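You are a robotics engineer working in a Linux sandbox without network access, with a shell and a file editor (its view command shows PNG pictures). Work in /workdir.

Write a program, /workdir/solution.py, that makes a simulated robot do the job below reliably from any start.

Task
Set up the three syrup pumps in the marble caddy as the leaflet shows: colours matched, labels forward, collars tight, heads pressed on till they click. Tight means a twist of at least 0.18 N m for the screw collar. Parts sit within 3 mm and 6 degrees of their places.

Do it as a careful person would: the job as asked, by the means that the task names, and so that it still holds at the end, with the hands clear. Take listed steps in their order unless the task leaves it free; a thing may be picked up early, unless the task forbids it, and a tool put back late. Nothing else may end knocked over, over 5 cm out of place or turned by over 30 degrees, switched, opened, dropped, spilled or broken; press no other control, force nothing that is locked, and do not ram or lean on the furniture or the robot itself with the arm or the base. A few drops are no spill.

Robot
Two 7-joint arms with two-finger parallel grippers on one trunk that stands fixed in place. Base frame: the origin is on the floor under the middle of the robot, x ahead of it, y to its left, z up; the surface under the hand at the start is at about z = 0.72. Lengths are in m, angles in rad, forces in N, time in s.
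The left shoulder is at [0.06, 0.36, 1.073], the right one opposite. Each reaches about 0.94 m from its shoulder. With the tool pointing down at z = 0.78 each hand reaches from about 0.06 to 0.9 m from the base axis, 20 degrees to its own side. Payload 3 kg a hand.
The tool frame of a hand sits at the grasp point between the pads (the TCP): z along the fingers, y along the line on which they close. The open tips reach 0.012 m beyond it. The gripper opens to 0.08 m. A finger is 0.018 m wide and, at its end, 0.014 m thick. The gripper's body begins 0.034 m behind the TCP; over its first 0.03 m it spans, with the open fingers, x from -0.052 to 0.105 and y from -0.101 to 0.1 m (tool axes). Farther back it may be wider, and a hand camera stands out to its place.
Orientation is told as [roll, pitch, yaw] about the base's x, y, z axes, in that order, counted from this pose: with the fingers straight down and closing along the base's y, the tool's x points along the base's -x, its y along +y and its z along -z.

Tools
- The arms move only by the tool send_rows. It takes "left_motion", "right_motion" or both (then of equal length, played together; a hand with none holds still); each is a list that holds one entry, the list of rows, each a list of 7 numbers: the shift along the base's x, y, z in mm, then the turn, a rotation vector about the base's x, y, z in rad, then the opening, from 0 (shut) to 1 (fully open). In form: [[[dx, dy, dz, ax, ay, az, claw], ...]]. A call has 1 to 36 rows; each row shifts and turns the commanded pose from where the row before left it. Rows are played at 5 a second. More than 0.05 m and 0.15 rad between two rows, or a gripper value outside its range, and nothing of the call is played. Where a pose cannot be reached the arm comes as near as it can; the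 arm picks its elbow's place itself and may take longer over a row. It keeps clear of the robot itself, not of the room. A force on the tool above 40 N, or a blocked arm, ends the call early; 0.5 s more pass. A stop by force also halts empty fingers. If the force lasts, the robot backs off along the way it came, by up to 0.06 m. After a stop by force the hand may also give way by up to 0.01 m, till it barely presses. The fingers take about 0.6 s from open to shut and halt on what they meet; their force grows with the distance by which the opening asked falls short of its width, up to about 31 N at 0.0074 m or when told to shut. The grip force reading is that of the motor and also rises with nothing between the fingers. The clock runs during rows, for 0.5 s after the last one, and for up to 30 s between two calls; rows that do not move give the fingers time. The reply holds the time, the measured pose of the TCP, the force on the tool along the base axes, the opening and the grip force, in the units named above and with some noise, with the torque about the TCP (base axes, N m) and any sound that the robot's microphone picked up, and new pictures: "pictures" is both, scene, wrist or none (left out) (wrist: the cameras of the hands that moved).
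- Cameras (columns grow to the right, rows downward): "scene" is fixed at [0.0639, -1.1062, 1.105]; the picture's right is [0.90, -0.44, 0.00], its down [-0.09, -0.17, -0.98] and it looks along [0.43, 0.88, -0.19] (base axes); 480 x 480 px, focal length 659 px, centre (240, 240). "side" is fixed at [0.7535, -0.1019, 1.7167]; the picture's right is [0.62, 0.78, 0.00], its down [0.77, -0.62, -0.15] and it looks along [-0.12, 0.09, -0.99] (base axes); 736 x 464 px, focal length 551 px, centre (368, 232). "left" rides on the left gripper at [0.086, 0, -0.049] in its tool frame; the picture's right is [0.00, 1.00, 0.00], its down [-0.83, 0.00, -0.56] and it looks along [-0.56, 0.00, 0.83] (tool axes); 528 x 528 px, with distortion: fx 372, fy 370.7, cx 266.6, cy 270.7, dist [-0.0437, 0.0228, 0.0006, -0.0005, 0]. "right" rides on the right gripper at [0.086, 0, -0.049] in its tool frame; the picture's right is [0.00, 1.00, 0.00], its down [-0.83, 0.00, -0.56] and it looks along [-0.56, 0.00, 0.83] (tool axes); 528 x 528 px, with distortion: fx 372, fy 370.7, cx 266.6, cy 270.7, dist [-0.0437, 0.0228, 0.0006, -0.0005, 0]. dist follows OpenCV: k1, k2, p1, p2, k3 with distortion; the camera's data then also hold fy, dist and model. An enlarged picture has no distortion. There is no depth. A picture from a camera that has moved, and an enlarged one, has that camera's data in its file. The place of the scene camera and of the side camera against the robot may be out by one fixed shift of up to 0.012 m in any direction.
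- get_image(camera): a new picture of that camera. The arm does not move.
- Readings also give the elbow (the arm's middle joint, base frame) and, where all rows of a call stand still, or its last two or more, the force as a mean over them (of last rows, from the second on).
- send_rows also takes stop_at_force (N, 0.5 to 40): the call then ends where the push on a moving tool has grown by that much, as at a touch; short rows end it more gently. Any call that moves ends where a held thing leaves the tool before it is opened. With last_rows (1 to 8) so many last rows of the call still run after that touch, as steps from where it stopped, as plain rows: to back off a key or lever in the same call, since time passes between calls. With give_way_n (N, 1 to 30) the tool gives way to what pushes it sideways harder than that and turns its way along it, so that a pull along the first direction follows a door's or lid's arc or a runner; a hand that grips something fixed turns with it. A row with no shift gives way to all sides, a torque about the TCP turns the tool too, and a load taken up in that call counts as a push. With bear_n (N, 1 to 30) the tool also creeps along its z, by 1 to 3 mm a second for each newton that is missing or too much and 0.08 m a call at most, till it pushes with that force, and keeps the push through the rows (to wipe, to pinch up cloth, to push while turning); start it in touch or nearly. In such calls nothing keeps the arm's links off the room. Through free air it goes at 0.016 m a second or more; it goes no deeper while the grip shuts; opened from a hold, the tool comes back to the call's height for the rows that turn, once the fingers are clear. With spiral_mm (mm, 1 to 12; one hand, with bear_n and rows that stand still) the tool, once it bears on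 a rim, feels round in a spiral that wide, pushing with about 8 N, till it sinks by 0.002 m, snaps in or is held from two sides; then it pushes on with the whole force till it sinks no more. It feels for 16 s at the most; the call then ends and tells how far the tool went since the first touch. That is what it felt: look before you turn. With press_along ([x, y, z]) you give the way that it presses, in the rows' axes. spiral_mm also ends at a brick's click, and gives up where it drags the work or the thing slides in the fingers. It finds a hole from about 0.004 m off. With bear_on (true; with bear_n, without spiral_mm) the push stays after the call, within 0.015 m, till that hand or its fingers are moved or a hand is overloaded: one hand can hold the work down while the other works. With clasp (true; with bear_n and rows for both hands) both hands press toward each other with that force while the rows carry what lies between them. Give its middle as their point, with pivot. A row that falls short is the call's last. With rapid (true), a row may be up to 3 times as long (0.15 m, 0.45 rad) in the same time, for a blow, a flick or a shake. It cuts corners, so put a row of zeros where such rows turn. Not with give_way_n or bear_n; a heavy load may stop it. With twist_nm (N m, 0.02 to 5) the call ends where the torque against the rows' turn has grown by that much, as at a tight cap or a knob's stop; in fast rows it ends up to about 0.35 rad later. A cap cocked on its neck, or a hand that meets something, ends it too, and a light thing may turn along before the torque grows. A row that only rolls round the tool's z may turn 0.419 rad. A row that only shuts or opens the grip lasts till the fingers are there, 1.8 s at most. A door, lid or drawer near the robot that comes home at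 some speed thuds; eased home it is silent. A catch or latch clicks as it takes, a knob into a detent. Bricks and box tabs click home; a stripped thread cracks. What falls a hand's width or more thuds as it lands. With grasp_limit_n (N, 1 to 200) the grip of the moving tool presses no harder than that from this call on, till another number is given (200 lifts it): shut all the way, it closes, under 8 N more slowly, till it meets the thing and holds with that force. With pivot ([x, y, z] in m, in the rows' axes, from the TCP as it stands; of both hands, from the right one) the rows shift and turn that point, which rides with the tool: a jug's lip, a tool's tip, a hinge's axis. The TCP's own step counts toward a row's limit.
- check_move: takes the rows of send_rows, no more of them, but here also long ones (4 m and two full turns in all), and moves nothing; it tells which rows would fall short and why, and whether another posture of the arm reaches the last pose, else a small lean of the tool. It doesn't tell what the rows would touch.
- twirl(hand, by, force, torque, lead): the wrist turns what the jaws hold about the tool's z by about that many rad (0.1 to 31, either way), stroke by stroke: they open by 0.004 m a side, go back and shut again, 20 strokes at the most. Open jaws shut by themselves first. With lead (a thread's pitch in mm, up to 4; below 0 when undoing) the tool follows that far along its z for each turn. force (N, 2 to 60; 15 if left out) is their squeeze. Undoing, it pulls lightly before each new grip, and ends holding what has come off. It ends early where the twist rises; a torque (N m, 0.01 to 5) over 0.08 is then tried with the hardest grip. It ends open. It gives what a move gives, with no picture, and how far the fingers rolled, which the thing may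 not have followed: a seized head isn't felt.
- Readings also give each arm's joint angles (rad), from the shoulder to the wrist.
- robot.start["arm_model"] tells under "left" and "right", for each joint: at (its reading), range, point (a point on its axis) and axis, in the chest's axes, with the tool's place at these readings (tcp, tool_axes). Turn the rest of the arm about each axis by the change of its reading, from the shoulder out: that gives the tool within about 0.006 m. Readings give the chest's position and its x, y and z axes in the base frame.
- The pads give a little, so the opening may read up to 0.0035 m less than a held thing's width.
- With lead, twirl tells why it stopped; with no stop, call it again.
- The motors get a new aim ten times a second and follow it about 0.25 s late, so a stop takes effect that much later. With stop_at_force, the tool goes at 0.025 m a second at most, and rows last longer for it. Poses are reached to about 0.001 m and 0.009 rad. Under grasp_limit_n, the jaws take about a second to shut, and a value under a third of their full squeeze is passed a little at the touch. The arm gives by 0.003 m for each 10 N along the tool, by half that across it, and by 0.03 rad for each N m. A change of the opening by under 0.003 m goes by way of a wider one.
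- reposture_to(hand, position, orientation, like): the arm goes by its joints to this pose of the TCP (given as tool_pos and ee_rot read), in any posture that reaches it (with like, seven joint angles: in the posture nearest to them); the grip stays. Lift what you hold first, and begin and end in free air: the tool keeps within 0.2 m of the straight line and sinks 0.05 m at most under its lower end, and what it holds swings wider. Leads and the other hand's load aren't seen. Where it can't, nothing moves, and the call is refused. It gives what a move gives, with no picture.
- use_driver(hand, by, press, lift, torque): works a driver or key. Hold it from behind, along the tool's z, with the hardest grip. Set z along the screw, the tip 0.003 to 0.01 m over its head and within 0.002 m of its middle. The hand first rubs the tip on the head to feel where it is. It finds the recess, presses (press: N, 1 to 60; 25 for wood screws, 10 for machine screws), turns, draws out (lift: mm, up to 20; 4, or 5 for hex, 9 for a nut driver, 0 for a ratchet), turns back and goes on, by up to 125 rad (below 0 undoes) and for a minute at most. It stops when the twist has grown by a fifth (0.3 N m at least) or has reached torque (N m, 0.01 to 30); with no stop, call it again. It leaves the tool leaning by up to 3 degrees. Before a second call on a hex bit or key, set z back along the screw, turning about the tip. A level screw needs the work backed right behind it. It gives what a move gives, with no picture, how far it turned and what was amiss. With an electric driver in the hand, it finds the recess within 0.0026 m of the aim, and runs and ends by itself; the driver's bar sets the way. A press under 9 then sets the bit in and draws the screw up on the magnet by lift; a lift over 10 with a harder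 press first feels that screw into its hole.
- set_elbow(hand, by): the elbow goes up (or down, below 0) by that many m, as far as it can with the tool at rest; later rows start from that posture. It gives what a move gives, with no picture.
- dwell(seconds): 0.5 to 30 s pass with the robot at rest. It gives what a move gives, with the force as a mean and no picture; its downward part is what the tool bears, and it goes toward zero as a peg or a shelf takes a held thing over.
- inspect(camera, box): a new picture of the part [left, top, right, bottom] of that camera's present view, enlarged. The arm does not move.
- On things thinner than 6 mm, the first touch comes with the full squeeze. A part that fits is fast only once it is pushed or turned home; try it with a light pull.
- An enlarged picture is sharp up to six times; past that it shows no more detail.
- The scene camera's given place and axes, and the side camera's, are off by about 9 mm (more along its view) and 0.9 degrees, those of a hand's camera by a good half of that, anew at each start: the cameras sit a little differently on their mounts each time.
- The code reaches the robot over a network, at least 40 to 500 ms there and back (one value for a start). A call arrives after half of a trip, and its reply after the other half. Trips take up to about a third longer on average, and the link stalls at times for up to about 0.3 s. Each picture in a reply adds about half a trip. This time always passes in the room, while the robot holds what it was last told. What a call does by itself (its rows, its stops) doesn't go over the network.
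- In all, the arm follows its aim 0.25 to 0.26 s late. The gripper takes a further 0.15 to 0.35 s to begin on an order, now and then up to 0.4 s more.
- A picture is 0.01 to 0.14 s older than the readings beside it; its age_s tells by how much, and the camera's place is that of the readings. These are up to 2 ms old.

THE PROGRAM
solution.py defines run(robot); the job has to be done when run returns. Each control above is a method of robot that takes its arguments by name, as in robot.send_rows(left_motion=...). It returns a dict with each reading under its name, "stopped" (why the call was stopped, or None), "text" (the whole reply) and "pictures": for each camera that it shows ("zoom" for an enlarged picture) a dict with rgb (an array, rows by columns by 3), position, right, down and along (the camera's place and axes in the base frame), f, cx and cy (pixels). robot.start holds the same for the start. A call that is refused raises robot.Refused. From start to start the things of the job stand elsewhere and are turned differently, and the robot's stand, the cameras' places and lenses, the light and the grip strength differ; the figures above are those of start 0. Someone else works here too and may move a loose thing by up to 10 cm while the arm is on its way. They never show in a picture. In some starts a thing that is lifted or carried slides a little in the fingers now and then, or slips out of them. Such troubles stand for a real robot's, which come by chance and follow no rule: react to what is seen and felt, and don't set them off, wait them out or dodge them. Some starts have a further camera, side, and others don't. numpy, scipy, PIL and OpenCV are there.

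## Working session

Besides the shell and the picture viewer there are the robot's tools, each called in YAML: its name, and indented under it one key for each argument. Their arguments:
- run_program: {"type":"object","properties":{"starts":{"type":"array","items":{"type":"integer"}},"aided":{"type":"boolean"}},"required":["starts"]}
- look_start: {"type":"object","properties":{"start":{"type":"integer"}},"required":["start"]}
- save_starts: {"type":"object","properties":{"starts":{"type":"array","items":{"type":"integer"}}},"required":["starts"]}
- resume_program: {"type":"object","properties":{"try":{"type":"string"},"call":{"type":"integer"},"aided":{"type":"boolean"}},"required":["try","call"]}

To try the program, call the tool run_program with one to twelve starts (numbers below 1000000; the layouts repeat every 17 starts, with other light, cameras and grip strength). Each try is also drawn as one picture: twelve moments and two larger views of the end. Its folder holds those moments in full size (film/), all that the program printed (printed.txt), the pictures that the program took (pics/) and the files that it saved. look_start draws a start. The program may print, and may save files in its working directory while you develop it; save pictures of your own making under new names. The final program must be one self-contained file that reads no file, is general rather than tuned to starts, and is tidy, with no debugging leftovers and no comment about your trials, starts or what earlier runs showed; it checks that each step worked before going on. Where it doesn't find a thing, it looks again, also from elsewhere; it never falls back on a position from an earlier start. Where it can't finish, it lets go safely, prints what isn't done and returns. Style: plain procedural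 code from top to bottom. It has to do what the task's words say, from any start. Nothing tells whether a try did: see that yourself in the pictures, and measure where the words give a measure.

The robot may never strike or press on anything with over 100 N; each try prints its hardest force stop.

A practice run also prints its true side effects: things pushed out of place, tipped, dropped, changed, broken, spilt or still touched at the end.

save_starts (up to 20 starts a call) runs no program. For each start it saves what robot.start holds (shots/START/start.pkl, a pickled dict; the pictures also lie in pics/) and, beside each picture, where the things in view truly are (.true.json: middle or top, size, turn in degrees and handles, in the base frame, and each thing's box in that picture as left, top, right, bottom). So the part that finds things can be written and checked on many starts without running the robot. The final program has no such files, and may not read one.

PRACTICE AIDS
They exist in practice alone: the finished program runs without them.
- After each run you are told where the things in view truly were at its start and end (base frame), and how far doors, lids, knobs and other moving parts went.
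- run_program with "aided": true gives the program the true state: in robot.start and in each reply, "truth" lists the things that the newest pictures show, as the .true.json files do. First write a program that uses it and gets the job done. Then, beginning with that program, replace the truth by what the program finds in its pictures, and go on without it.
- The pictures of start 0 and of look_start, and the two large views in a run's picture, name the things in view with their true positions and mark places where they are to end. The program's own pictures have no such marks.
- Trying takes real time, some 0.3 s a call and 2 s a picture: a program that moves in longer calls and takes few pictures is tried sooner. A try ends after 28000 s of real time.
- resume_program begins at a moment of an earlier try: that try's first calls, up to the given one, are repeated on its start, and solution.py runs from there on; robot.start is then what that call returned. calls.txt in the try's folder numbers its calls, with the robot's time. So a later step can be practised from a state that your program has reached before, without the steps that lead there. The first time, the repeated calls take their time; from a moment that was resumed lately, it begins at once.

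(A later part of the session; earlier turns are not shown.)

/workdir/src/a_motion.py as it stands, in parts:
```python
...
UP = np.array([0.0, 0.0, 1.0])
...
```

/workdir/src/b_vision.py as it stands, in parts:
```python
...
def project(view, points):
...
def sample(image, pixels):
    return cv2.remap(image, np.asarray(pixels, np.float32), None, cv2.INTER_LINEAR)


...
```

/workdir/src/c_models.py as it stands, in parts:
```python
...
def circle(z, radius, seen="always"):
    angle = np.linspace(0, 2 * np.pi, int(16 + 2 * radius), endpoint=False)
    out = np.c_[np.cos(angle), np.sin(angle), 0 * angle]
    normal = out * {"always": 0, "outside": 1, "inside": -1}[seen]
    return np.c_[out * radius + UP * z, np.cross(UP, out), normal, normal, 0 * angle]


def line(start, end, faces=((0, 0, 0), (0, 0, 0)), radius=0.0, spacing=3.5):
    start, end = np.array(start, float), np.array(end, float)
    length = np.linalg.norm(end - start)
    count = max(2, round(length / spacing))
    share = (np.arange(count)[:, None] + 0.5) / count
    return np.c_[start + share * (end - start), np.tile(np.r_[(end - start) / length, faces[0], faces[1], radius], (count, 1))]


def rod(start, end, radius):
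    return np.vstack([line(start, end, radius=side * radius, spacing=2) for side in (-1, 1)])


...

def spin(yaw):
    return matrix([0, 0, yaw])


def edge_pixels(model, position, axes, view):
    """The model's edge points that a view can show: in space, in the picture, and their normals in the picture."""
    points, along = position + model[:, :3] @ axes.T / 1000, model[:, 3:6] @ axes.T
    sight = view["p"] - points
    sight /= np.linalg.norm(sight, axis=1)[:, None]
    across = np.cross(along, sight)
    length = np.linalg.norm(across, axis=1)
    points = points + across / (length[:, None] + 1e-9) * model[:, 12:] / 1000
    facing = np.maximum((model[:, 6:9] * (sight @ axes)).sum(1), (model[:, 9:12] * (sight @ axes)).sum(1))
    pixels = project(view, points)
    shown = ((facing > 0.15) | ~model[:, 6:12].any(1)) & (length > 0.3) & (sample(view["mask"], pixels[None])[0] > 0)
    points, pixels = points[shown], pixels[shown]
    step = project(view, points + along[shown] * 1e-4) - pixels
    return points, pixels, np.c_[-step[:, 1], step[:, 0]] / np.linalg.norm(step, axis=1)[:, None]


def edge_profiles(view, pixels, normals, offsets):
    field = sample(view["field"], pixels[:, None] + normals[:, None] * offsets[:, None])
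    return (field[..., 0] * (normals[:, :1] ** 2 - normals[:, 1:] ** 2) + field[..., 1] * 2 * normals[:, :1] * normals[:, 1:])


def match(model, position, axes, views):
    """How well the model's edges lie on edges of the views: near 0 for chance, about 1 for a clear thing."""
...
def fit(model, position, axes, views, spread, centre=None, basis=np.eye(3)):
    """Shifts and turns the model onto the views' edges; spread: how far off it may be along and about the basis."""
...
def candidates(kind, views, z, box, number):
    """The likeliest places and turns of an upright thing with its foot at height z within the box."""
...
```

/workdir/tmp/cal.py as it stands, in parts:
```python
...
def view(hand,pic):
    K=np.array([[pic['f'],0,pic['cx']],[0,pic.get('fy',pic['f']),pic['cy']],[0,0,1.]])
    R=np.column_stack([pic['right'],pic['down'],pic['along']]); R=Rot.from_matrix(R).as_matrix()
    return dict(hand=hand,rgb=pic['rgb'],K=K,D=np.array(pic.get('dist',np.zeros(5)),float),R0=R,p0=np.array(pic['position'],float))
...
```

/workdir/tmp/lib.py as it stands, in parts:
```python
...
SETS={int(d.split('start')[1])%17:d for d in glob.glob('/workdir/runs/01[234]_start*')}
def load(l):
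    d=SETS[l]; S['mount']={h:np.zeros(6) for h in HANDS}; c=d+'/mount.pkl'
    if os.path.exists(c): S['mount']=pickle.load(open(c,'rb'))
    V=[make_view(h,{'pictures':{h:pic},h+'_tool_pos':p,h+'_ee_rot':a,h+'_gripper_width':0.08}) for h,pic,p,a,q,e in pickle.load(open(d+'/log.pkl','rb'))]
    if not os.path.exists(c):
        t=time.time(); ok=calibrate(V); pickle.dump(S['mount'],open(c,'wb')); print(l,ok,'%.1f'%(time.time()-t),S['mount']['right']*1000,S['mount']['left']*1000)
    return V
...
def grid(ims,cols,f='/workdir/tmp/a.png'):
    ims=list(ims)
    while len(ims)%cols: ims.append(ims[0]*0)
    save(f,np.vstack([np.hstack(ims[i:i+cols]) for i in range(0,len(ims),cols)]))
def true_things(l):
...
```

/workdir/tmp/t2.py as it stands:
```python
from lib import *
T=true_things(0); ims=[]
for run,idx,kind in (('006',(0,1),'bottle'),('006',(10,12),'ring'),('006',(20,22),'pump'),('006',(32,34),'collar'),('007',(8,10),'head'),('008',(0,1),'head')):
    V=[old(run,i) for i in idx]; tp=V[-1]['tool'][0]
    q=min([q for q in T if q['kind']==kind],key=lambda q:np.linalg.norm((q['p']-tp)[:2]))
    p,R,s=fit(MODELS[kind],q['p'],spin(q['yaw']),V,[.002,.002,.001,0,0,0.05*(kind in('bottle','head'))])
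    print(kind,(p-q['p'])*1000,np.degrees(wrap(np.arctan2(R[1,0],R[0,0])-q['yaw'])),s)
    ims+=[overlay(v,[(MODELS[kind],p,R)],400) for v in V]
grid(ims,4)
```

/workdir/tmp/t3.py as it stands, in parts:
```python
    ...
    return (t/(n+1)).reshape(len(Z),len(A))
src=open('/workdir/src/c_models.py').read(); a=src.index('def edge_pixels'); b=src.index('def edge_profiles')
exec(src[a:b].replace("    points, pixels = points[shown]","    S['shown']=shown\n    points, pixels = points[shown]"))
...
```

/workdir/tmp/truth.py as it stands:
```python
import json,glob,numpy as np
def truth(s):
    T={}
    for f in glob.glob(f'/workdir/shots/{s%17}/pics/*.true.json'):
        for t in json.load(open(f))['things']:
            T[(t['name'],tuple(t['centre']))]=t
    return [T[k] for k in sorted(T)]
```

View /workdir/tmp/a.png

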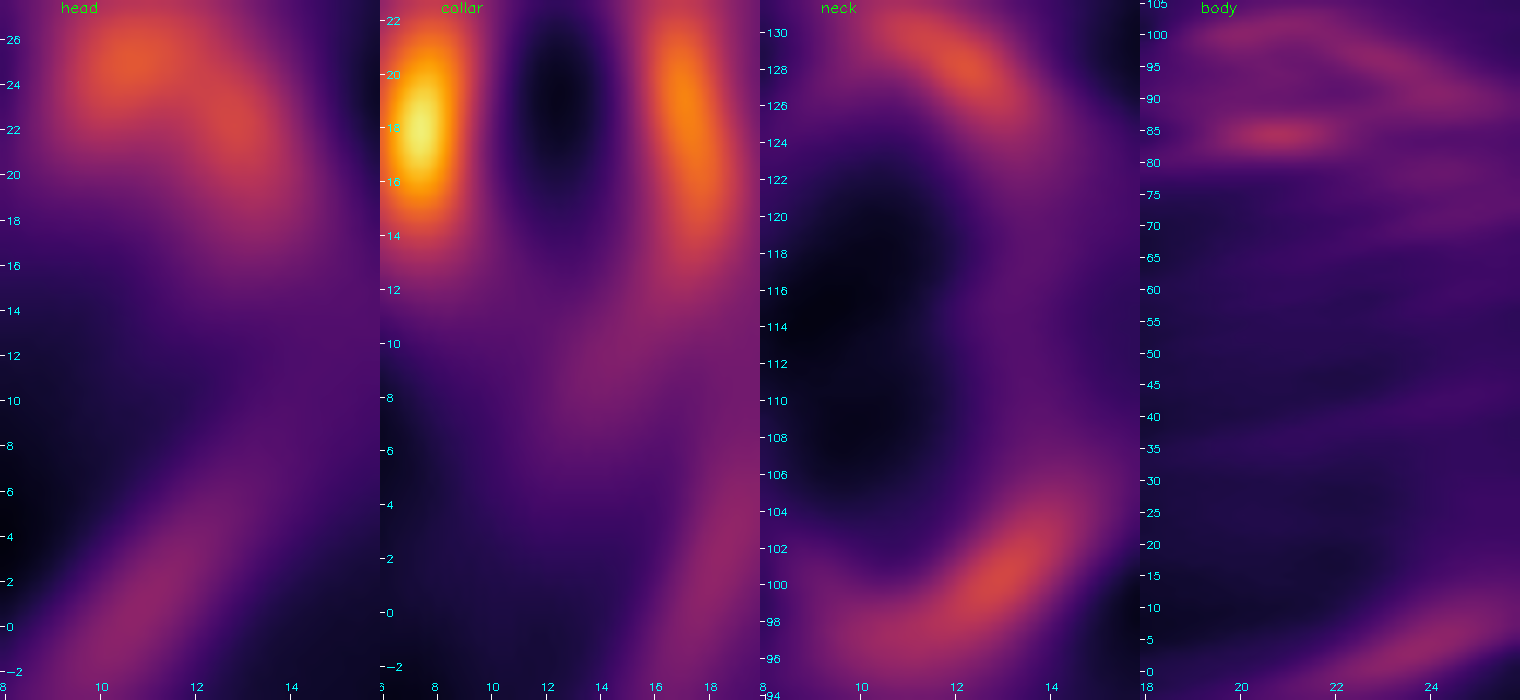

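```bash
cd /workdir && python3 - <<'EOF'
s=open('src/c_models.py').read()
a=s.index("def rod("); b=s.index("def spin(")
s=s[:a]+'''def rod(start, end, radius, faces=((0, 0, 0), (0, 0, 0)), spacing=2):
    return np.vstack([line(start, end, faces, side * radius, spacing) for side in (-1, 1)])


def frame(x, y, z, half_x, half_y, seen="always", corner=0):
    edges = []
    for nx, ny in ((1, 0), (0, 1), (-1, 0), (0, -1)):
        middle = np.array([x + nx * half_x, y + ny * half_y, z])
        half = np.array([-ny * (half_x - corner), nx * (half_y - corner), 0])
        normal = np.array([nx, ny, 0]) * (seen == "outside")
        edges.append(line(middle - half, middle + half, (normal, normal)))
    return np.vstack(edges)


def rounded_box(half, low, high, radius):
    edges, inner = [], half - radius
    for nx, ny in ((1, 0), (0, 1), (-1, 0), (0, -1)):
        face, turned = np.array([nx, ny, 0]), np.array([-ny, nx, 0])
        one, other = inner * (face + turned), inner * (face - turned)
        edges.append(rod(one + UP * (low + radius), one + UP * (high - radius), radius, (face, turned), 3.5))
        for z, lid in ((low + radius, -UP), (high - radius, UP)):
            edges.append(rod(one + UP * z, other + UP * z, radius, (face, lid), 3.5))
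    return np.vstack(edges)


POCKETS = (-85, 0, 85)
MODELS = {
    "caddy": np.vstack([frame(0, 0, 34, 130, 42), frame(0, 0, 0, 130, 42, "outside")]
                       + [frame(x, 0, 34, 24.25, 24.25) for x in POCKETS] + [frame(x, -33, 34, 25, 5) for x in POCKETS]),
    "bottle": np.vstack([circle(128, 12.4), circle(100, 12.6), rod((0, 0, 102), (0, 0, 126), 12.5),
                         frame(0, 0, 84, 20.75, 20.75, corner=3), rounded_box(23, 0, 100, 4)]),
    "ring": np.vstack([circle(9, 19), circle(9, 14), circle(0, 19, "outside"), circle(0, 14, "inside")]),
    "pump": np.vstack([circle(146, 4), circle(132, 7), circle(114, 12.25), rod((0, 0, 133), (0, 0, 146), 4),
                       rod((0, 0, 116), (0, 0, 132), 7), circle(112, 12.25, "outside")]),
    "collar": np.vstack([circle(19, 17.1), circle(19, 7.6), circle(0, 17.5, "outside"), rod((0, 0, 0), (0, 0, 17), 17.5)]),
    "head": np.vstack([circle(24, 11), circle(22.3, 12.9), circle(0, 10.5, "outside"), rod((0, -14, 19.5), (0, -32, 19.5), 3)]),
}


'''+s[b:]
a=s.index("    points = points + across /"); b=s.index("    points, pixels = points[shown]")
s=s[:a]+'''    outward = across / (length[:, None] + 1e-9) * np.sign(model[:, 12:])
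    points = points + outward * abs(model[:, 12:]) / 1000
    one, other = model[:, 6:9] @ axes.T, model[:, 9:12] @ axes.T
    facing = np.where(model[:, 12] == 0, np.maximum((one * sight).sum(1), (other * sight).sum(1)) > 0.15,
                      np.minimum((one * outward).sum(1), (other * outward).sum(1)) > -0.05)
    pixels = project(view, points)
    shown = (facing | ~model[:, 6:12].any(1)) & (length > 0.3) & (sample(view["mask"], pixels[None])[0] > 0)
'''+s[b:]
open('src/c_models.py','w').write(s)
EOF
cd tmp; cat > t4.py <<'EOF'
from lib import *
def sc(m,inst):
    t=0;n=0
    for p,R,V in inst:
        for v in V:
            _,px,nr=edge_pixels(m,p,R,v)
            if len(px): t+=edge_profiles(v,px,nr,np.zeros(1)).sum(); n+=len(px)
    return round(float(t/n),2)
inst={k:[] for k in MODELS}
for l in (0,2,7,12):
    V=load(l)[::2]
    for q in true_things(l):
        k=q['kind']
        if k not in('caddy','bottle','head'): continue
        p=q['p'].copy(); p[2]=0.72
        W=[v for v in V if len(edge_pixels(MODELS[k],p,spin(q['yaw']),v)[0])>20]
        p,R,s=fit(MODELS[k],p,spin(q['yaw']),W,[.001,.001,0,0,0,0.01]); inst[k].append((p,R,W))
B=inst['bottle']
for h in (22.5,23,23.5): print('glass',h,[sc(rounded_box(h,0,100,r),B) for r in (2,3,4,5,6,7)])
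for h in (20.25,20.75,21.25): print('liquid',h,[sc(rounded_box(h,3,84,r),B) for r in (1,2,3,4,5)])
print('neck',[sc(rod((0,0,102),(0,0,126),r),B) for r in (12,12.25,12.5,12.75,13,13.5)])
f=((0,-1,0),(0,-1,0))
print('label z',[(z,sc(line((-17,-23.2,z),(17,-23.2,z),f),B)) for z in range(30,80,1) if sc(line((-17,-23.2,z),(17,-23.2,z),f),B)>0.45])
print('label x',[(x,sc(np.vstack([line((s*x,-23.2,38),(s*x,-23.2,70),f) for s in(-1,1)]),B)) for x in (16,17,17.5,18,18.5,19,20)])
H=inst['head']
for z in (18,19,20,21): print('spout',z,[sc(rod((0,-14,z),(0,-30,z),r),H) for r in (2.5,2.75,3,3.25)])
C=inst['caddy']
print('pocket',[sc(np.vstack([frame(x,0,34,h,h) for x in POCKETS]),C) for h in (23.75,24,24.25,24.5,24.75,25)])
for hx in (24.5,25,25.5): print('strip',hx,[[sc(np.vstack([frame(x,y,34,hx,hy) for x in POCKETS]),C) for hy in (4.5,5,5.5)] for y in (-32.5,-33,-33.5)])
print('outer',[sc(frame(0,0,34,130+d,42+d),C) for d in (-.5,-.25,0,.25,.5)])
print('z',[sc(MODELS['caddy']+np.r_[0,0,d,[0]*10],C) for d in (-1,-.5,0,.5,1)])
EOF
python3 t4.py; python3 t2.py
```

```text
glass 22.5 [0.96, 0.99, 0.97, 0.92, 0.84, 0.75]
glass 23 [0.86, 0.95, 1.01, 1.04, 1.01, 0.96]
glass 23.5 [0.68, 0.78, 0.88, 0.97, 1.03, 1.05]
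liquid 20.25 [0.61, 0.61, 0.6, 0.6, 0.57]
liquid 20.75 [0.64, 0.62, 0.61, 0.6, 0.6]
liquid 21.25 [0.71, 0.67, 0.64, 0.61, 0.6]
neck [1.0, 1.14, 1.24, 1.27, 1.24, 0.98]
label z [(36, 0.51), (37, 0.68), (38, 0.85), (39, 0.99), (40, 1.02), (41, 0.94), (42, 0.78), (43, 0.59), (54, 0.46), (55, 0.55), (56, 0.58), (57, 0.52), (62, 0.52), (63, 0.54), (64, 0.6), (65, 0.76), (66, 1.0), (67, 1.19), (68, 1.27), (69, 1.18), (70, 0.98), (71, 0.75), (72, 0.61), (73, 0.59), (74, 0.66), (75, 0.75), (76, 0.79), (77, 0.75), (78, 0.65), (79, 0.51)]
label x [(16, 0.28), (17, 0.6), (17.5, 0.76), (18, 0.88), (18.5, 0.96), (19, 0.98), (20, 0.93)]
spout 18 [0.92, 0.93, 0.92, 0.89]
spout 19 [0.93, 0.96, 0.96, 0.94]
spout 20 [0.9, 0.93, 0.95, 0.94]
spout 21 [0.84, 0.88, 0.9, 0.9]
pocket [1.28, 1.31, 1.3, 1.26, 1.19, 1.09]
strip 24.5 [[0.95, 0.89, 0.76], [1.02, 0.95, 0.78], [0.97, 0.91, 0.79]]
strip 25 [[0.94, 0.88, 0.76], [1.01, 0.94, 0.79], [0.96, 0.91, 0.79]]
strip 25.5 [[0.9, 0.85, 0.74], [0.97, 0.91, 0.77], [0.92, 0.88, 0.77]]
outer [1.33, 1.36, 1.36, 1.33, 1.27]
z [1.24, 1.25, 1.23, 1.2, 1.15]
bottle [ 1.59  1.01 -1.53] 0.23284667587251848 1.0192641229973602
ring [0.77 0.51 0.04] 0.0 1.2670751218274579
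pump [-0.44  0.61  0.52] 0.0 0.9815242438623528
collar [ 0.42  0.24 -0.11] 0.0 1.2228890389445017
head [ 0.42  0.19 -0.57] -0.5458272512482271 1.3485907819215879
head [ 0.11  0.02 -0.13] 0.1410995995203452 1.1231559720894837
```

```bash
cd /workdir && python3 - <<'EOF'
s=open('src/c_models.py').read()
s=s.replace("frame(x, 0, 34, 24.25, 24.25)","frame(x, 0, 34, 24.1, 24.1)").replace("frame(x, -33, 34, 25, 5)","frame(x, -33, 34, 24.7, 4.5)")
s=s.replace("rounded_box(23, 0, 100, 4)","rounded_box(23, 0, 100, 5)").replace("(0, 0, 126), 12.5)","(0, 0, 126), 12.7)").replace("rod((0, -14, 19.5), (0, -32, 19.5), 3)","rod((0, -14, 19.4), (0, -32, 19.4), 2.9)")
s=s.replace('''

def spin(''','''FRONT = ((0, -1, 0), (0, -1, 0))
LABEL = np.vstack([line((-17, -23.2, z), (17, -23.2, z), FRONT) for z in (40, 68, 76)]
                  + [line((x, -23.2, 41), (x, -23.2, 75), FRONT) for x in (-18.5, 18.5)])


def spin(''')
open('src/c_models.py','w').write(s)
EOF
cd tmp; cat > t5.py <<'EOF'
from lib import *
def colour(points,normal,p,R,V):
    out=[]
    for v in V:
        P=p+points@R.T/1000; px=project(v,P)[None]; s=v['p']-P.mean(0); s/=np.linalg.norm(s)
        if sample(v['mask'],px).all() and s@R@normal>0.3: out.append(np.median(sample(v['log'],px)[0],0))
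    return np.array(out).reshape(-1,3)
for l in map(int,sys.argv[1:]):
    V=load(l)[::2]; T=true_things(l); F=[]
    for kind in MODELS:
        z=0.728 if kind=='pump' else 0.72; n=1 if kind=='caddy' else 3
        C=candidates(kind,V,z,(0.3,1.0,-0.5,0.5),n+2); out='';E=[]
        for p,R,s in C:
            p2,R2,s2=fit(MODELS[kind],p,R,V,[.002,.002,.001,0,0,0.05*(kind in('caddy','bottle','head'))])
            q=min(T,key=lambda q:np.linalg.norm((q['p']-p2)[:2])); e=(p2-q['p'])*1000; hit=np.linalg.norm(e[:2])<5 and q['kind']==kind
            out+=' %.2f/%.2f'%(s,s2)+('*' if hit else q['kind'][:2] if np.linalg.norm(e[:2])<12 else '')
            if hit:
                dy=np.degrees(np.arctan2(R2[1,0],R2[0,0])-q['yaw']); m=90 if kind=='bottle' else 360; dy=(dy+m/2)%m-m/2
                E.append([e[0],e[1],(p2[2]-z)*1000,dy*(kind in('caddy','bottle','head'))]); F.append(dict(q,p=p2,R=spin(q['yaw']+np.radians(dy))))
        print(l,kind,out,np.round(np.mean(E,0),1),np.round(abs(np.array(E)).max(0),1),flush=True)
    pickle.dump(F,open(SETS[l]+'/found.pkl','wb'))
EOF
export OMP_NUM_THREADS=1 OPENBLAS_NUM_THREADS=1; (python3 t5.py 0 1 2 3 4 5 6 7 8 > o1.txt &  python3 t5.py 9 10 11 12 13 14 15 16 > o2.txt; wait); cat o1.txt o2.txt | sort -s -k2,2 | tr -s ' '
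```

```text
0 bottle 0.57/1.22* 0.54/1.11* 0.47/1.13* 0.15/0.27pu 0.14/0.35 [ 0.1 -0.2 -0. -0.4] [0.8 0.5 0.2 0.5]
1 bottle 0.57/1.17* 0.53/1.14* 0.46/1.14* 0.20/0.42pu 0.19/0.40pu [ 0. 0.5 -0.4 -0. ] [0.7 1. 0.5 1.7]
2 bottle 0.66/1.10* 0.58/0.95* 0.54/1.01* 0.21/0.41pu 0.20/0.46pu [ 0.5 -1.2 0.3 -0.1] [0.8 1.6 0.9 0.4]
3 bottle 0.64/1.05* 0.60/1.10* 0.53/1.13* 0.16/0.33 0.16/0.35 [-0.2 0.6 -0.4 0.3] [0.5 1. 0.6 1.3]
4 bottle 0.58/1.17* 0.52/1.24* 0.50/1.11* 0.20/0.40pu 0.20/0.42pu [-0.6 0.1 0.1 -0.2] [1.1 0.5 0.2 1. ]
5 bottle 0.51/1.05* 0.49/1.02* 0.48/1.17* 0.16/0.27pu 0.15/0.24pu [-0.1 0.4 -0.4 -0.5] [0.2 1.1 0.4 1.1]
6 bottle 0.54/1.20* 0.50/1.18* 0.49/1.08* 0.14/0.27pu 0.13/0.29pu [ 0.1 -0.4 -0. -0. ] [0.7 0.6 0.2 1.2]
7 bottle 0.63/0.93* 0.57/1.07* 0.54/1.03* 0.16/0.37 0.14/0.38 [-0.8 -0.1 -0.3 -0.6] [0.9 1.2 0.5 1.4]
8 bottle 0.49/1.13* 0.48/1.17* 0.45/1.14* 0.14/0.31 0.14/0.31 [ 0. 0.4 0.2 -0.3] [0.4 0.9 0.3 1.8]
9 bottle 0.62/1.09* 0.59/1.16* 0.52/1.12* 0.16/0.19 0.15/0.22 [-0.1 -0.3 -0.4 -0.6] [0.3 1.1 0.7 1.5]
10 bottle 0.57/0.92* 0.55/0.99* 0.49/0.83* 0.19/0.35 0.17/0.34 [-0.4 -0.2 -0.5 0.3] [1.4 0.8 0.7 0.5]
11 bottle 0.53/1.12* 0.51/1.09* 0.49/1.15* 0.16/0.29 0.16/0.29pu [ 0. -0.3 -0.2 -0. ] [0.2 0.6 0.3 1.6]
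12 bottle 0.59/1.32* 0.54/1.20* 0.52/1.23* 0.17/0.32pu 0.16/0.33pu [ 0.5 -1.1 -0.1 1. ] [0.8 1.4 0.3 1.8]
13 bottle 0.64/0.99* 0.54/0.96* 0.48/0.93* 0.16/0.37 0.15/0.65bo [-0.6 -0.2 -0.4 -0.2] [1. 0.9 0.7 0.5]
14 bottle 0.55/1.20* 0.50/1.17* 0.48/1.13* 0.15/0.28ri 0.15/0.29pu [ 0. 0.1 -0.7 -0.5] [0.3 0.9 0.8 1.5]
15 bottle 0.58/1.03* 0.55/0.92* 0.50/0.96* 0.15/0.32 0.15/0.28pu [ 0.1 -0.1 0. -0.4] [0.5 0.4 0.1 2. ]
16 bottle 0.57/1.18* 0.51/1.05* 0.51/1.00* 0.17/0.35 0.15/0.30 [ 1.2 0.2 -0.4 1. ] [1.4 0.8 0.6 1.6]
0 caddy 0.89/1.38* 0.58/0.94 0.55/0.92 [-0.4 0.4 0. 0. ] [0.4 0.4 0. 0. ]
1 caddy 0.77/1.35* 0.51/0.97 0.46/0.83 [ 0.4 0.4 -0.4 -0.5] [0.4 0.4 0.4 0.5]
2 caddy 0.89/1.42* 0.57/0.90 0.55/1.05 [ 0.6 -1.1 -0.1 0.5] [0.6 1.1 0.1 0.5]
3 caddy 0.83/1.41* 0.53/0.94 0.53/0.97 [-0.6 0.6 -0.2 -0.4] [0.6 0.6 0.2 0.4]
4 caddy 0.89/1.43* 0.57/0.96 0.57/0.95 [-0.4 -0.2 0.2 -0.2] [0.4 0.2 0.2 0.2]
5 caddy 0.86/1.35* 0.52/0.88 0.50/0.86 [-0.1 -0.5 -0.5 0.4] [0.1 0.5 0.5 0.4]
6 caddy 0.90/1.45* 0.58/0.99 0.52/0.93 [ 0.7 -0.5 0. 0.1] [0.7 0.5 0. 0.1]
7 caddy 0.86/1.37* 0.54/0.92 0.53/0.88 [-1.2 -0.4 -0.4 0. ] [1.2 0.4 0.4 0. ]
8 caddy 0.86/1.44* 0.54/0.95 0.52/0.93 [0.6 0.6 0.2 0.5] [0.6 0.6 0.2 0.5]
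9 caddy 0.77/1.43* 0.49/0.92 0.45/1.04 [ 0.1 -0. -0.2 -0.2] [0.1 0. 0.2 0.2]
10 caddy 0.78/1.26* 0.50/0.85 0.48/0.82 [-1. -0.8 -1. -0.4] [1. 0.8 1. 0.4]
11 caddy 0.86/1.44* 0.54/0.98 0.54/0.95 [ 0.5 -0.7 -0.4 -0.4] [0.5 0.7 0.4 0.4]
12 caddy 0.85/1.46* 0.53/0.93 0.53/0.97 [ 0.2 -1.2 -0.1 0.6] [0.2 1.2 0.1 0.6]
13 caddy 0.80/1.36* 0.52/0.91 0.51/0.91 [-0.1 -0.6 -0.3 -0.1] [0.1 0.6 0.3 0.1]
14 caddy 0.86/1.41* 0.53/0.94 0.53/0.92 [-0.2 0.4 -0.4 0. ] [0.2 0.4 0.4 0. ]
15 caddy 0.89/1.37* 0.56/0.89 0.55/0.91 [-0.2 0. -0.1 -0. ] [0.2 0. 0.1 0. ]
16 caddy 0.83/1.42* 0.54/0.94 0.50/0.94 [ 0.9 0.5 -0.4 -0. ] [0.9 0.5 0.4 0. ]
0 collar 1.00/1.40* 0.99/1.36* 0.93/1.30* 0.47/0.85ri 0.45/0.79ri [-0.1 0. 0.1 0. ] [0.9 0.1 0.2 0. ]
1 collar 1.08/1.47* 1.03/1.39* 0.87/1.20* 0.53/0.84 0.39/0.80ri [-0.6 -0.3 -0.5 0. ] [1. 0.8 0.6 0. ]
2 collar 0.90/1.17* 0.82/1.17* 0.78/1.25* 0.50/0.86 0.44/0.83ri [ 0.1 -1.4 0.2 0. ] [0.7 2. 0.4 0. ]
3 collar 1.05/1.45* 0.95/1.41* 0.92/1.32* 0.44/0.80ri 0.36/0.69ri [-0.7 0.6 -0.4 0. ] [1.3 0.8 1. 0. ]
4 collar 1.14/1.48* 1.07/1.40* 0.99/1.39* 0.47/0.86ri 0.45/0.82ri [-0.5 0.3 0.2 0. ] [1. 0.8 0.4 0. ]
5 collar 1.00/1.30* 0.98/1.30* 0.84/1.23* 0.45/0.80ri 0.37/0.75ri [-0.1 -0. -0.4 0. ] [0.2 0.5 0.4 0. ]
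6 collar 1.09/1.44* 1.07/1.47* 0.91/1.49* 0.46/0.83ri 0.41/0.80ri [ 0.5 0. -0. 0. ] [0.9 0.7 0.2 0. ]
7 collar 0.89/1.29* 0.87/1.25* 0.79/1.21* 0.34/0.64ri 0.34/0.69ri [-0.8 0.1 -1. 0. ] [1.3 0.4 1.3 0. ]
8 collar 1.08/1.57* 1.04/1.54* 1.03/1.41* 0.44/0.89ri 0.42/0.78ri [ 0.2 1.1 -0. 0. ] [0.4 1.7 0.1 0. ]
9 collar 1.01/1.35* 0.93/1.41* 0.85/1.33* 0.38/0.75ri 0.33/0.61ri [ 0.2 0.3 -0.1 0. ] [0.3 0.7 0.2 0. ]
10 collar 0.94/1.31* 0.81/1.19* 0.77/1.11* 0.37/0.69ri 0.32/0.67ri [-0.4 -0.8 -1. 0. ] [1.3 1. 1.4 0. ]
11 collar 1.05/1.55* 1.05/1.48* 0.80/1.26* 0.43/0.78ri 0.40/0.79ri [ 0.2 -0.4 -0.1 0. ] [0.5 0.6 0.2 0. ]
12 collar 1.10/1.44* 0.90/1.32* 0.87/1.29* 0.42/0.82ri 0.33/0.64ri [ 0.3 -0.6 -0.1 0. ] [0.5 0.9 0.3 0. ]
13 collar 0.94/1.30* 0.93/1.36* 0.72/1.20* 0.36/0.77ri 0.34/0.66ri [ 0.2 -0.5 -0.4 0. ] [0.5 0.8 0.6 0. ]
14 collar 1.03/1.39* 0.99/1.39* 0.92/1.38* 0.38/0.76ri 0.37/0.49 [ 0.3 -0.1 -0.7 0. ] [0.5 0.5 1.4 0. ]
15 collar 1.00/1.32* 0.98/1.30* 0.97/1.25* 0.42/0.79ri 0.41/0.69ri [-0.6 0.5 -0.2 0. ] [0.9 0.7 0.4 0. ]
16 collar 1.03/1.41* 0.99/1.46* 0.91/1.33* 0.38/0.72ri 0.34/0.73ri [ 0.8 0.5 -0.6 0. ] [1.2 0.8 1.2 0. ]
0 head 0.68/1.16* 0.60/1.08* 0.56/0.92* 0.42/0.72co 0.42/0.71co [0.1 0. 0.1 0.3] [0.5 0.7 0.5 1.4]
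1 head 0.71/1.21* 0.58/0.98* 0.52/1.03* 0.40/0.67co 0.40/0.70co [-1.2 0. -0.2 -1.4] [1.3 0.6 0.2 2.1]
2 head 0.76/1.23* 0.75/1.21* 0.72/1.16* 0.42/0.67co 0.35/0.60co [ 0.7 -0.8 0.5 1.2] [0.9 0.9 0.8 1.3]
3 head 0.70/1.28* 0.70/1.19* 0.69/1.22* 0.42/0.76co 0.38/0.66co [-0.1 0.7 -0.6 -0.8] [0.9 1.3 0.8 2.5]
4 head 0.62/1.11* 0.59/1.06* 0.51/0.86* 0.43/0.74co 0.42/0.71co [-1.4 0.3 0.4 3.9] [1.8 1.1 0.5 6.9]
5 head 0.68/1.16* 0.62/1.10* 0.53/1.06* 0.43/0.67co 0.39/0.69co [-0.5 -0.9 -0.3 2.4] [1.6 1.3 0.5 7.8]
6 head 0.60/1.04* 0.60/1.12* 0.43/0.75co 0.42/0.84* 0.41/0.75co [ 1.1 -0.5 0.2 -1.7] [1.5 1.2 0.3 3. ]
7 head 0.71/1.22* 0.67/1.17* 0.66/1.12* 0.40/0.64co 0.35/0.58co [-0.6 -1.3 -0.5 2.7] [0.9 1.5 0.5 2.9]
8 head 0.66/1.13* 0.55/1.18* 0.52/1.08* 0.41/0.79co 0.39/0.74co [-0.2 0.8 0.2 0.2] [0.7 1.4 0.6 3. ]
9 head 0.72/1.18* 0.67/1.23* 0.64/1.11* 0.40/0.78co 0.40/0.69co [-0.2 0.3 0.1 0.4] [0.6 0.6 0.1 1.3]
10 head 0.72/1.18* 0.65/1.17* 0.64/1.15* 0.38/0.60co 0.37/0.62co [-0.7 -0.7 -0. 0.8] [1. 1.2 0.1 3.8]
11 head 0.65/1.12* 0.61/1.17* 0.52/0.98* 0.40/0.77co 0.38/0.77co [ 0.7 0.3 -0.1 -3.5] [1.6 0.3 0.4 5.5]
12 head 0.70/1.19* 0.62/1.05* 0.61/1.20* 0.39/0.73co 0.38/0.67co [ 0.6 -1.3 0.1 -0.6] [0.9 1.4 0.3 2.9]
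13 head 0.69/1.23* 0.67/1.11* 0.65/1.21* 0.35/0.67co 0.34/0.68co [ 0.6 -0.5 -0.5 3. ] [0.9 1.1 0.7 4.8]
14 head 0.65/1.18* 0.62/1.13* 0.57/1.07* 0.38/0.66co 0.37/0.71co [ 0.4 -0.6 -0.5 -0.2] [0.5 1.2 1. 1.8]
15 head 0.68/1.15* 0.59/1.07* 0.53/1.06* 0.42/0.67co 0.40/0.67co [-0.5 0. 0.2 0.9] [1.9 0.8 0.2 3.9]
16 head 0.67/1.12* 0.64/1.19* 0.53/1.11* 0.37/0.70co 0.37/0.69co [ 0.9 0.5 -0.2 -0.9] [1.1 0.9 0.3 3.4]
0 pump 0.54/1.06* 0.52/1.06* 0.45/0.98* 0.20/0.29 0.19/0.31bo [ 0.1 -0.4 -0. 0. ] [0.2 0.6 0.1 0. ]
1 pump 0.49/1.03* 0.47/0.91* 0.45/0.88* 0.23/0.52bo 0.21/0.35bo [ 0.4 0.3 -0.3 0. ] [0.6 0.5 0.5 0. ]
2 pump 0.48/1.01* 0.45/1.05* 0.41/1.05* 0.25/0.54bo 0.17/0.32 [ 0.2 -1.8 -0.3 0. ] [0.2 2. 0.4 0. ]
3 pump 0.46/1.02* 0.45/0.98* 0.42/0.98* 0.19/0.37bo 0.17/0.39bo [ 0. 0.4 -0.8 0. ] [0.1 0.5 1.2 0. ]
4 pump 0.54/1.07* 0.53/1.08* 0.51/1.06* 0.20/0.29bo 0.15/0.30 [-1. -1. 0.1 0. ] [1.2 1.3 0.2 0. ]
5 pump 0.53/1.01* 0.51/1.02* 0.43/0.92* 0.19/0.30bo 0.18/0.28 [ 0.3 0.4 -0.5 0. ] [0.4 0.9 0.8 0. ]
6 pump 0.47/1.03* 0.43/0.98* 0.40/1.01* 0.22/0.37 0.21/0.37bo [-0.2 -0.4 0.4 0. ] [0.4 1.2 0.7 0. ]
7 pump 0.43/0.93* 0.43/0.95* 0.40/0.95* 0.21/0.50bo 0.19/0.28 [-0.4 0.5 -0.3 0. ] [0.6 0.6 0.6 0. ]
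8 pump 0.56/1.07* 0.54/1.04* 0.46/1.04* 0.22/0.55bo 0.21/0.43bo [ 0. -0.6 -0. 0. ] [0.1 1. 0.1 0. ]
9 pump 0.47/1.01* 0.44/1.01* 0.42/1.02* 0.23/0.37 0.16/0.34 [-0.2 -0.7 -1. 0. ] [0.3 1. 1.3 0. ]
10 pump 0.35/0.92* 0.34/0.90* 0.33/0.93* 0.20/0.33 0.19/0.31bo [ 0.5 -0.8 -1.3 0. ] [0.5 1.2 1.6 0. ]
11 pump 0.57/1.06* 0.50/0.98* 0.44/0.98* 0.21/0.33 0.15/0.34 [-0.8 -0.2 -0. 0. ] [1. 0.3 0.1 0. ]
12 pump 0.54/1.14* 0.53/1.14* 0.50/1.15* 0.20/0.43bo 0.17/0.25bo [ 0.2 -1.2 -0.3 0. ] [0.5 1.4 0.5 0. ]
13 pump 0.44/0.88* 0.44/0.87* 0.41/0.88* 0.23/0.46bo 0.20/0.36bo [-0.1 -0.2 -0.3 0. ] [0.1 0.8 0.3 0. ]
14 pump 0.52/1.09* 0.50/1.06* 0.50/1.03* 0.20/0.45bo 0.18/0.34bo [ 0.3 0.3 -0.7 0. ] [0.4 0.9 0.9 0. ]
15 pump 0.46/0.97* 0.45/0.94* 0.44/0.94* 0.18/0.42bo 0.17/0.29 [-0.4 -1.2 -0.8 0. ] [0.5 1.6 1. 0. ]
16 pump 0.46/1.03* 0.43/0.97* 0.40/0.94* 0.20/0.34 0.20/0.41bo [-0. -0.7 -1.1 0. ] [0.5 1.2 1.5 0. ]
0 ring 0.94/1.27* 0.94/1.25* 0.71/1.08* 0.50/0.73co 0.47/0.73co [-0.3 0.2 0.2 0. ] [0.8 0.4 0.3 0. ]
1 ring 0.91/1.32* 0.82/1.12* 0.67/1.04* 0.53/0.74co 0.49/0.72co [-0.1 0.4 -0.4 0. ] [0.3 0.7 0.7 0. ]
2 ring 0.88/1.22* 0.79/1.31* 0.52/0.91* 0.45/0.72co 0.42/0.69co [ 0.4 -1.4 -0. 0. ] [0.6 1.5 0.2 0. ]
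3 ring 0.90/1.30* 0.83/1.21* 0.60/0.96* 0.50/0.70co 0.48/0.73co [ 0.1 0.9 -0.3 0. ] [0.2 1.1 0.6 0. ]
4 ring 0.96/1.34* 0.86/1.27* 0.70/1.01* 0.49/0.76co 0.48/0.69co [-1.3 0. 0.2 0. ] [1.9 0.4 0.3 0. ]
5 ring 0.83/1.23* 0.76/1.15* 0.67/1.04* 0.55/0.72co 0.49/0.72co [-0.1 -0.1 -0.6 0. ] [0.5 0.2 1.5 0. ]
6 ring 0.93/1.28* 0.91/1.31* 0.78/1.10* 0.49/0.72co 0.49/0.71co [ 0.7 -0.3 -0. 0. ] [0.8 0.6 0.1 0. ]
7 ring 0.87/1.19* 0.82/1.16* 0.57/0.98* 0.49/0.75co 0.48/0.72co [-0.8 -0.5 -0.8 0. ] [1.1 0.9 0.9 0. ]
8 ring 0.99/1.32* 0.91/1.26* 0.66/1.05* 0.49/0.82co 0.48/0.82co [0.2 0.8 0. 0. ] [0.3 1. 0.2 0. ]
9 ring 0.92/1.27* 0.82/1.07* 0.66/1.04* 0.43/0.90ri 0.41/0.68co [-0. -0.1 -0. 0. ] [0.1 0.5 0.1 0. ]
10 ring 0.80/1.11* 0.70/1.13* 0.59/0.96* 0.48/0.75co 0.44/0.65co [-0.8 -0.3 -0.4 0. ] [2.1 0.7 0.9 0. ]
11 ring 0.93/1.33* 0.88/1.27* 0.67/0.99* 0.50/0.83co 0.43/0.72co [ 0.3 -0.3 -0. 0. ] [1.1 0.8 0.2 0. ]
12 ring 0.93/1.32* 0.68/1.05* 0.67/1.07* 0.48/0.69co 0.41/0.69co [ 0.5 -1.4 0.1 0. ] [0.9 1.7 0.2 0. ]
13 ring 0.85/1.30* 0.80/1.11* 0.64/1.07* 0.46/0.76co 0.46/0.71co [ 0.2 -1.1 -0.6 0. ] [0.5 1.5 1. 0. ]
14 ring 0.84/1.28* 0.74/1.18* 0.51/0.80co 0.51/0.76co 0.50/0.73co [-0.1 0.5 -0.6 0. ] [0.3 0.6 0.7 0. ]
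15 ring 0.88/1.27* 0.79/1.08* 0.64/1.04* 0.50/0.72co 0.49/0.72co [ 0. -0.4 -0.1 0. ] [0.4 1.1 0.5 0. ]
16 ring 0.82/1.23* 0.72/1.07* 0.64/1.09* 0.50/0.73co 0.46/0.78co [ 0.4 0.3 -0.2 0. ] [1. 1. 0.5 0. ]
```

```bash
cd /workdir && cat >> src/c_models.py <<'EOF'


def tints(points, normal, position, axes, views):
    """The log colour of a patch of the thing in each view, or nan where the view doesn't face it."""
    points, result = position + np.asarray(points) @ axes.T / 1000, np.full((len(views), 3), np.nan)
    for row, view in zip(result, views):
        pixels, sight = project(view, points)[None], view["p"] - points.mean(0)
        if sample(view["mask"], pixels).all() and sight @ axes @ normal > 0.25 * np.linalg.norm(sight):
            row[:] = np.median(sample(view["log"], pixels)[0], 0)
    return result


def patch(xs, ys, zs):
    return np.stack(np.meshgrid(xs, ys, zs), -1).reshape(-1, 3)
EOF
cd tmp; cat > t6.py <<'EOF'
from lib import *
import warnings; warnings.simplefilter('ignore')
for l in map(int,sys.argv[1:]):
    V=load(l); F=pickle.load(open(SETS[l]+'/found.pkl','rb')); o1=o2=o3=o4=''
    for q in sorted(F,key=lambda q:q['colour'] or 0):
        p,R=q['p'],q['R']
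        if q['kind']=='bottle':
            s=[match(LABEL,p,R@spin(k*np.pi/2),V) for k in range(4)]
            o1+=' %.2f/%.2f'%(s[0],max(s[1:]))
            c=np.vstack([tints(patch(np.linspace(-14,14,5),[-22],np.linspace(12,32,4)),[0,-1,0],p,R@spin(k*np.pi/2),V) for k in range(4)]+[tints(circle(84,17)[:,:3],UP,p,R,V)])
            o2+=' %.2f,%.2f,%.2f |'%(np.nanmedian(c[:,0]-c[:,1]),np.nanmedian(c[:,1]-c[:,2]),np.nanmedian(c[:,0]-c[:,2]))
        if q['kind']=='ring':
            c=tints(circle(9,16.5)[:,:3],UP,p,R,V); t=tints(circle(0,32)[:,:3],UP,p,R,V)
            o3+=' %.2f,%.2f,%.2f,%.2f |'%(np.nanmedian(c[:,0]-c[:,1]),np.nanmedian(c[:,1]-c[:,2]),np.nanmedian(c[:,0]-c[:,2]),np.nanmedian(c[:,0]-t[:,0]))
        if q['kind']=='caddy':
            for x in POCKETS:
                c=tints(patch(x+np.linspace(-18,18,7),[-33],[34]),UP,p,R,V); o4+=' %.2f,%.2f,%.2f |'%(np.nanmedian(c[:,0]-c[:,1]),np.nanmedian(c[:,1]-c[:,2]),np.nanmedian(c[:,0]-c[:,2]))
    print(l,'L',o1,'B',o2,'R',o3,'C',o4)
EOF
export OMP_NUM_THREADS=1 OPENBLAS_NUM_THREADS=1; (python3 t6.py 0 1 2 3 4 5 6 7 8 > o1.txt &  python3 t6.py 9 10 11 12 13 14 15 16 > o2.txt; wait); cat o1.txt o2.txt | sed 's/0\././g'
```

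```text
0 L  1.11/.72 1.29/.93 1.07/.63 B  .06,.10,.16 | .22,.19,.41 | .12,.39,.55 | R  .21,.13,.33,-.21 | .44,.51,.95,.45 | .07,.62,.71,.57 | C  .22,.13,.34 | .47,.57,1.04 | .07,.74,.82 |
1 L  1.35/.89 1.47/.80 .97/.52 B  .00,.05,.06 | .18,.11,.29 | .11,.49,.52 | R  .36,.24,.59,-.30 | .37,.68,1.04,.40 | .09,.66,.75,.51 | C  .43,.27,.70 | .21,.52,.73 | .03,.52,.55 |
2 L  1.27/.65 1.11/.56 1.13/.61 B  .17,.13,.29 | .33,.24,.55 | .18,.55,.74 | R  .42,.25,.66,-.18 | .46,.54,1.01,.48 | .10,.71,.81,.54 | C  .33,.16,.49 | .48,.70,1.18 | .07,.64,.71 |
3 L  1.28/.71 1.46/.78 1.48/.59 B  .00,.01,.02 | .28,.20,.47 | .09,.38,.52 | R  .20,.11,.30,-.25 | .37,.59,.97,.35 | -.01,.50,.49,.47 | C  .16,.04,.19 | .39,.58,.97 | .04,.66,.70 |
4 L  1.00/.71 1.02/.74 1.37/.73 B  -.06,-.04,-.09 | .09,.06,.15 | .04,.23,.26 | R  .17,.07,.25,-.20 | .37,.41,.76,.50 | .05,.57,.62,.62 | C  .16,.04,.20 | .44,.52,.95 | .04,.66,.70 |
5 L  1.12/.76 1.18/.63 1.27/.66 B  -.01,.06,.04 | .12,.11,.22 | .05,.20,.25 | R  .13,.08,.22,-.11 | .46,.57,1.04,.45 | .06,.56,.62,.39 | C  .13,.08,.21 | .43,.43,.88 | .10,.66,.76 |
6 L  1.15/.77 1.14/.63 1.38/.81 B  .01,.03,.04 | .15,.10,.24 | .08,.32,.43 | R  .16,.04,.20,-.10 | .39,.39,.80,.50 | .07,.56,.64,.53 | C  .16,.06,.22 | .47,.44,.91 | .11,.64,.75 |
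7 L  1.13/.67 .99/.93 1.04/.55 B  .07,.07,.13 | .36,.25,.61 | .13,.54,.64 | R  .32,.16,.45,-.17 | .43,.48,.91,.45 | .10,.56,.66,.48 | C  .30,.10,.39 | .35,.58,.93 | .00,.41,.42 |
8 L  1.26/.67 1.06/.64 1.16/.81 B  .01,.02,.03 | .29,.18,.47 | .09,.38,.47 | R  .19,.08,.28,-.14 | .39,.46,.85,.42 | .07,.60,.68,.58 | C  .21,.09,.30 | .46,.55,1.01 | .07,.68,.74 |
9 L  1.20/.74 1.20/.73 1.01/.71 B  .02,.02,.04 | .23,.12,.37 | .16,.36,.56 | R  .19,.05,.23,-.21 | .40,.28,.68,.35 | .10,.51,.61,.51 | C  .31,.09,.40 | .46,.73,1.21 | .07,.72,.80 |
10 L  1.37/.72 1.44/.62 1.19/.56 B  .10,.11,.20 | .38,.27,.65 | .17,.54,.69 | R  .18,.08,.26,-.16 | .20,.58,.79,.15 | .00,.23,.22,.21 | C  .35,.18,.51 | .33,.58,.91 | .00,.39,.39 |
11 L  1.01/.78 1.32/.56 1.16/.80 B  -.09,-.03,-.12 | .14,.09,.24 | .07,.32,.41 | R  .14,.05,.19,-.14 | .38,.62,1.00,.47 | .05,.61,.66,.61 | C  .14,.05,.18 | .43,.56,.95 | .06,.67,.73 |
12 L  1.25/.73 1.20/.76 .98/.73 B  .02,.08,.09 | .20,.20,.45 | .16,.41,.59 | R  .46,.28,.74,-.32 | .43,.69,1.18,.46 | .10,.63,.74,.59 | C  .21,.11,.32 | .50,.50,1.00 | .12,.87,.99 |
13 L  1.39/.65 1.23/.67 1.43/.53 B  .02,.04,.04 | .41,.33,.75 | .13,.43,.54 | R  .31,.17,.47,-.29 | .37,.52,.89,.35 | .00,.51,.51,.47 | C  .27,.14,.41 | .31,.56,.86 | .00,.62,.62 |
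14 L  1.22/.80 1.22/.67 1.28/.79 B  -.02,.06,.03 | .08,.09,.19 | .05,.27,.28 | R  .36,.45,.82,.45 | .06,.63,.70,.60 | C  .18,.09,.27 | .44,.56,.99 | .07,.70,.78 |
15 L  .95/.56 .76/.76 .00/.60 B  .02,.05,.06 | .26,.20,.47 | .14,.57,.72 | R  .30,.17,.46,-.23 | .36,.46,.82,.39 | .06,.63,.69,.53 | C  .25,.12,.36 | .42,.64,1.06 | .04,.64,.67 |
16 L  1.42/.82 1.20/.84 1.32/.48 B  .10,.12,.24 | .20,.17,.38 | .23,.61,.78 | R  .11,.06,.16,-.10 | .48,.62,1.09,.53 | .11,.68,.80,.52 | C  .19,.10,.29 | .56,.85,1.42 | .14,.73,.88 |
```

```bash
cd /workdir/tmp; cat > t7.py <<'EOF'
from lib import *
rows=[]
X,Z=np.meshgrid(np.arange(-24,24,.5),np.arange(100,0,-.5)); G=np.stack([X,0*X-23.2,Z],-1)/1000
for l in map(int,sys.argv[1:]):
    V=load(l); F=pickle.load(open(SETS[l]+'/found.pkl','rb')); ims=[]
    for q in sorted([q for q in F if q['kind']=='bottle'],key=lambda q:q['colour']):
        for k in range(4):
            R=q['R']@spin(k*np.pi/2); P=q['p']+G@R.T; tot=0; n=1e-9; best=0
            for v in V:
                s=v['p']-P[90,48]; d=np.linalg.norm(s); f=-s@R[:,1]/d; px=project(v,P)
                if f>0.15 and sample(v['mask'],px[40:170]).all():
                    w=(f/d)**3; tot=tot+w*sample(v['log'],px); n+=w; best=max(best,f)
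            im=np.exp(tot/n+0*G)-10; im=np.clip(im/np.percentile(im,99)*255,0,255).astype(np.uint8); cv2.putText(im,'%d %.2f'%(l,best),(2,196),0,0.4,(0,255,0)); ims.append(im)
    rows+=ims
grid(rows,12)
EOF
python3 t7.py 15 7 0 4 10 14 2>/dev/null
```

```text
(no output)
```

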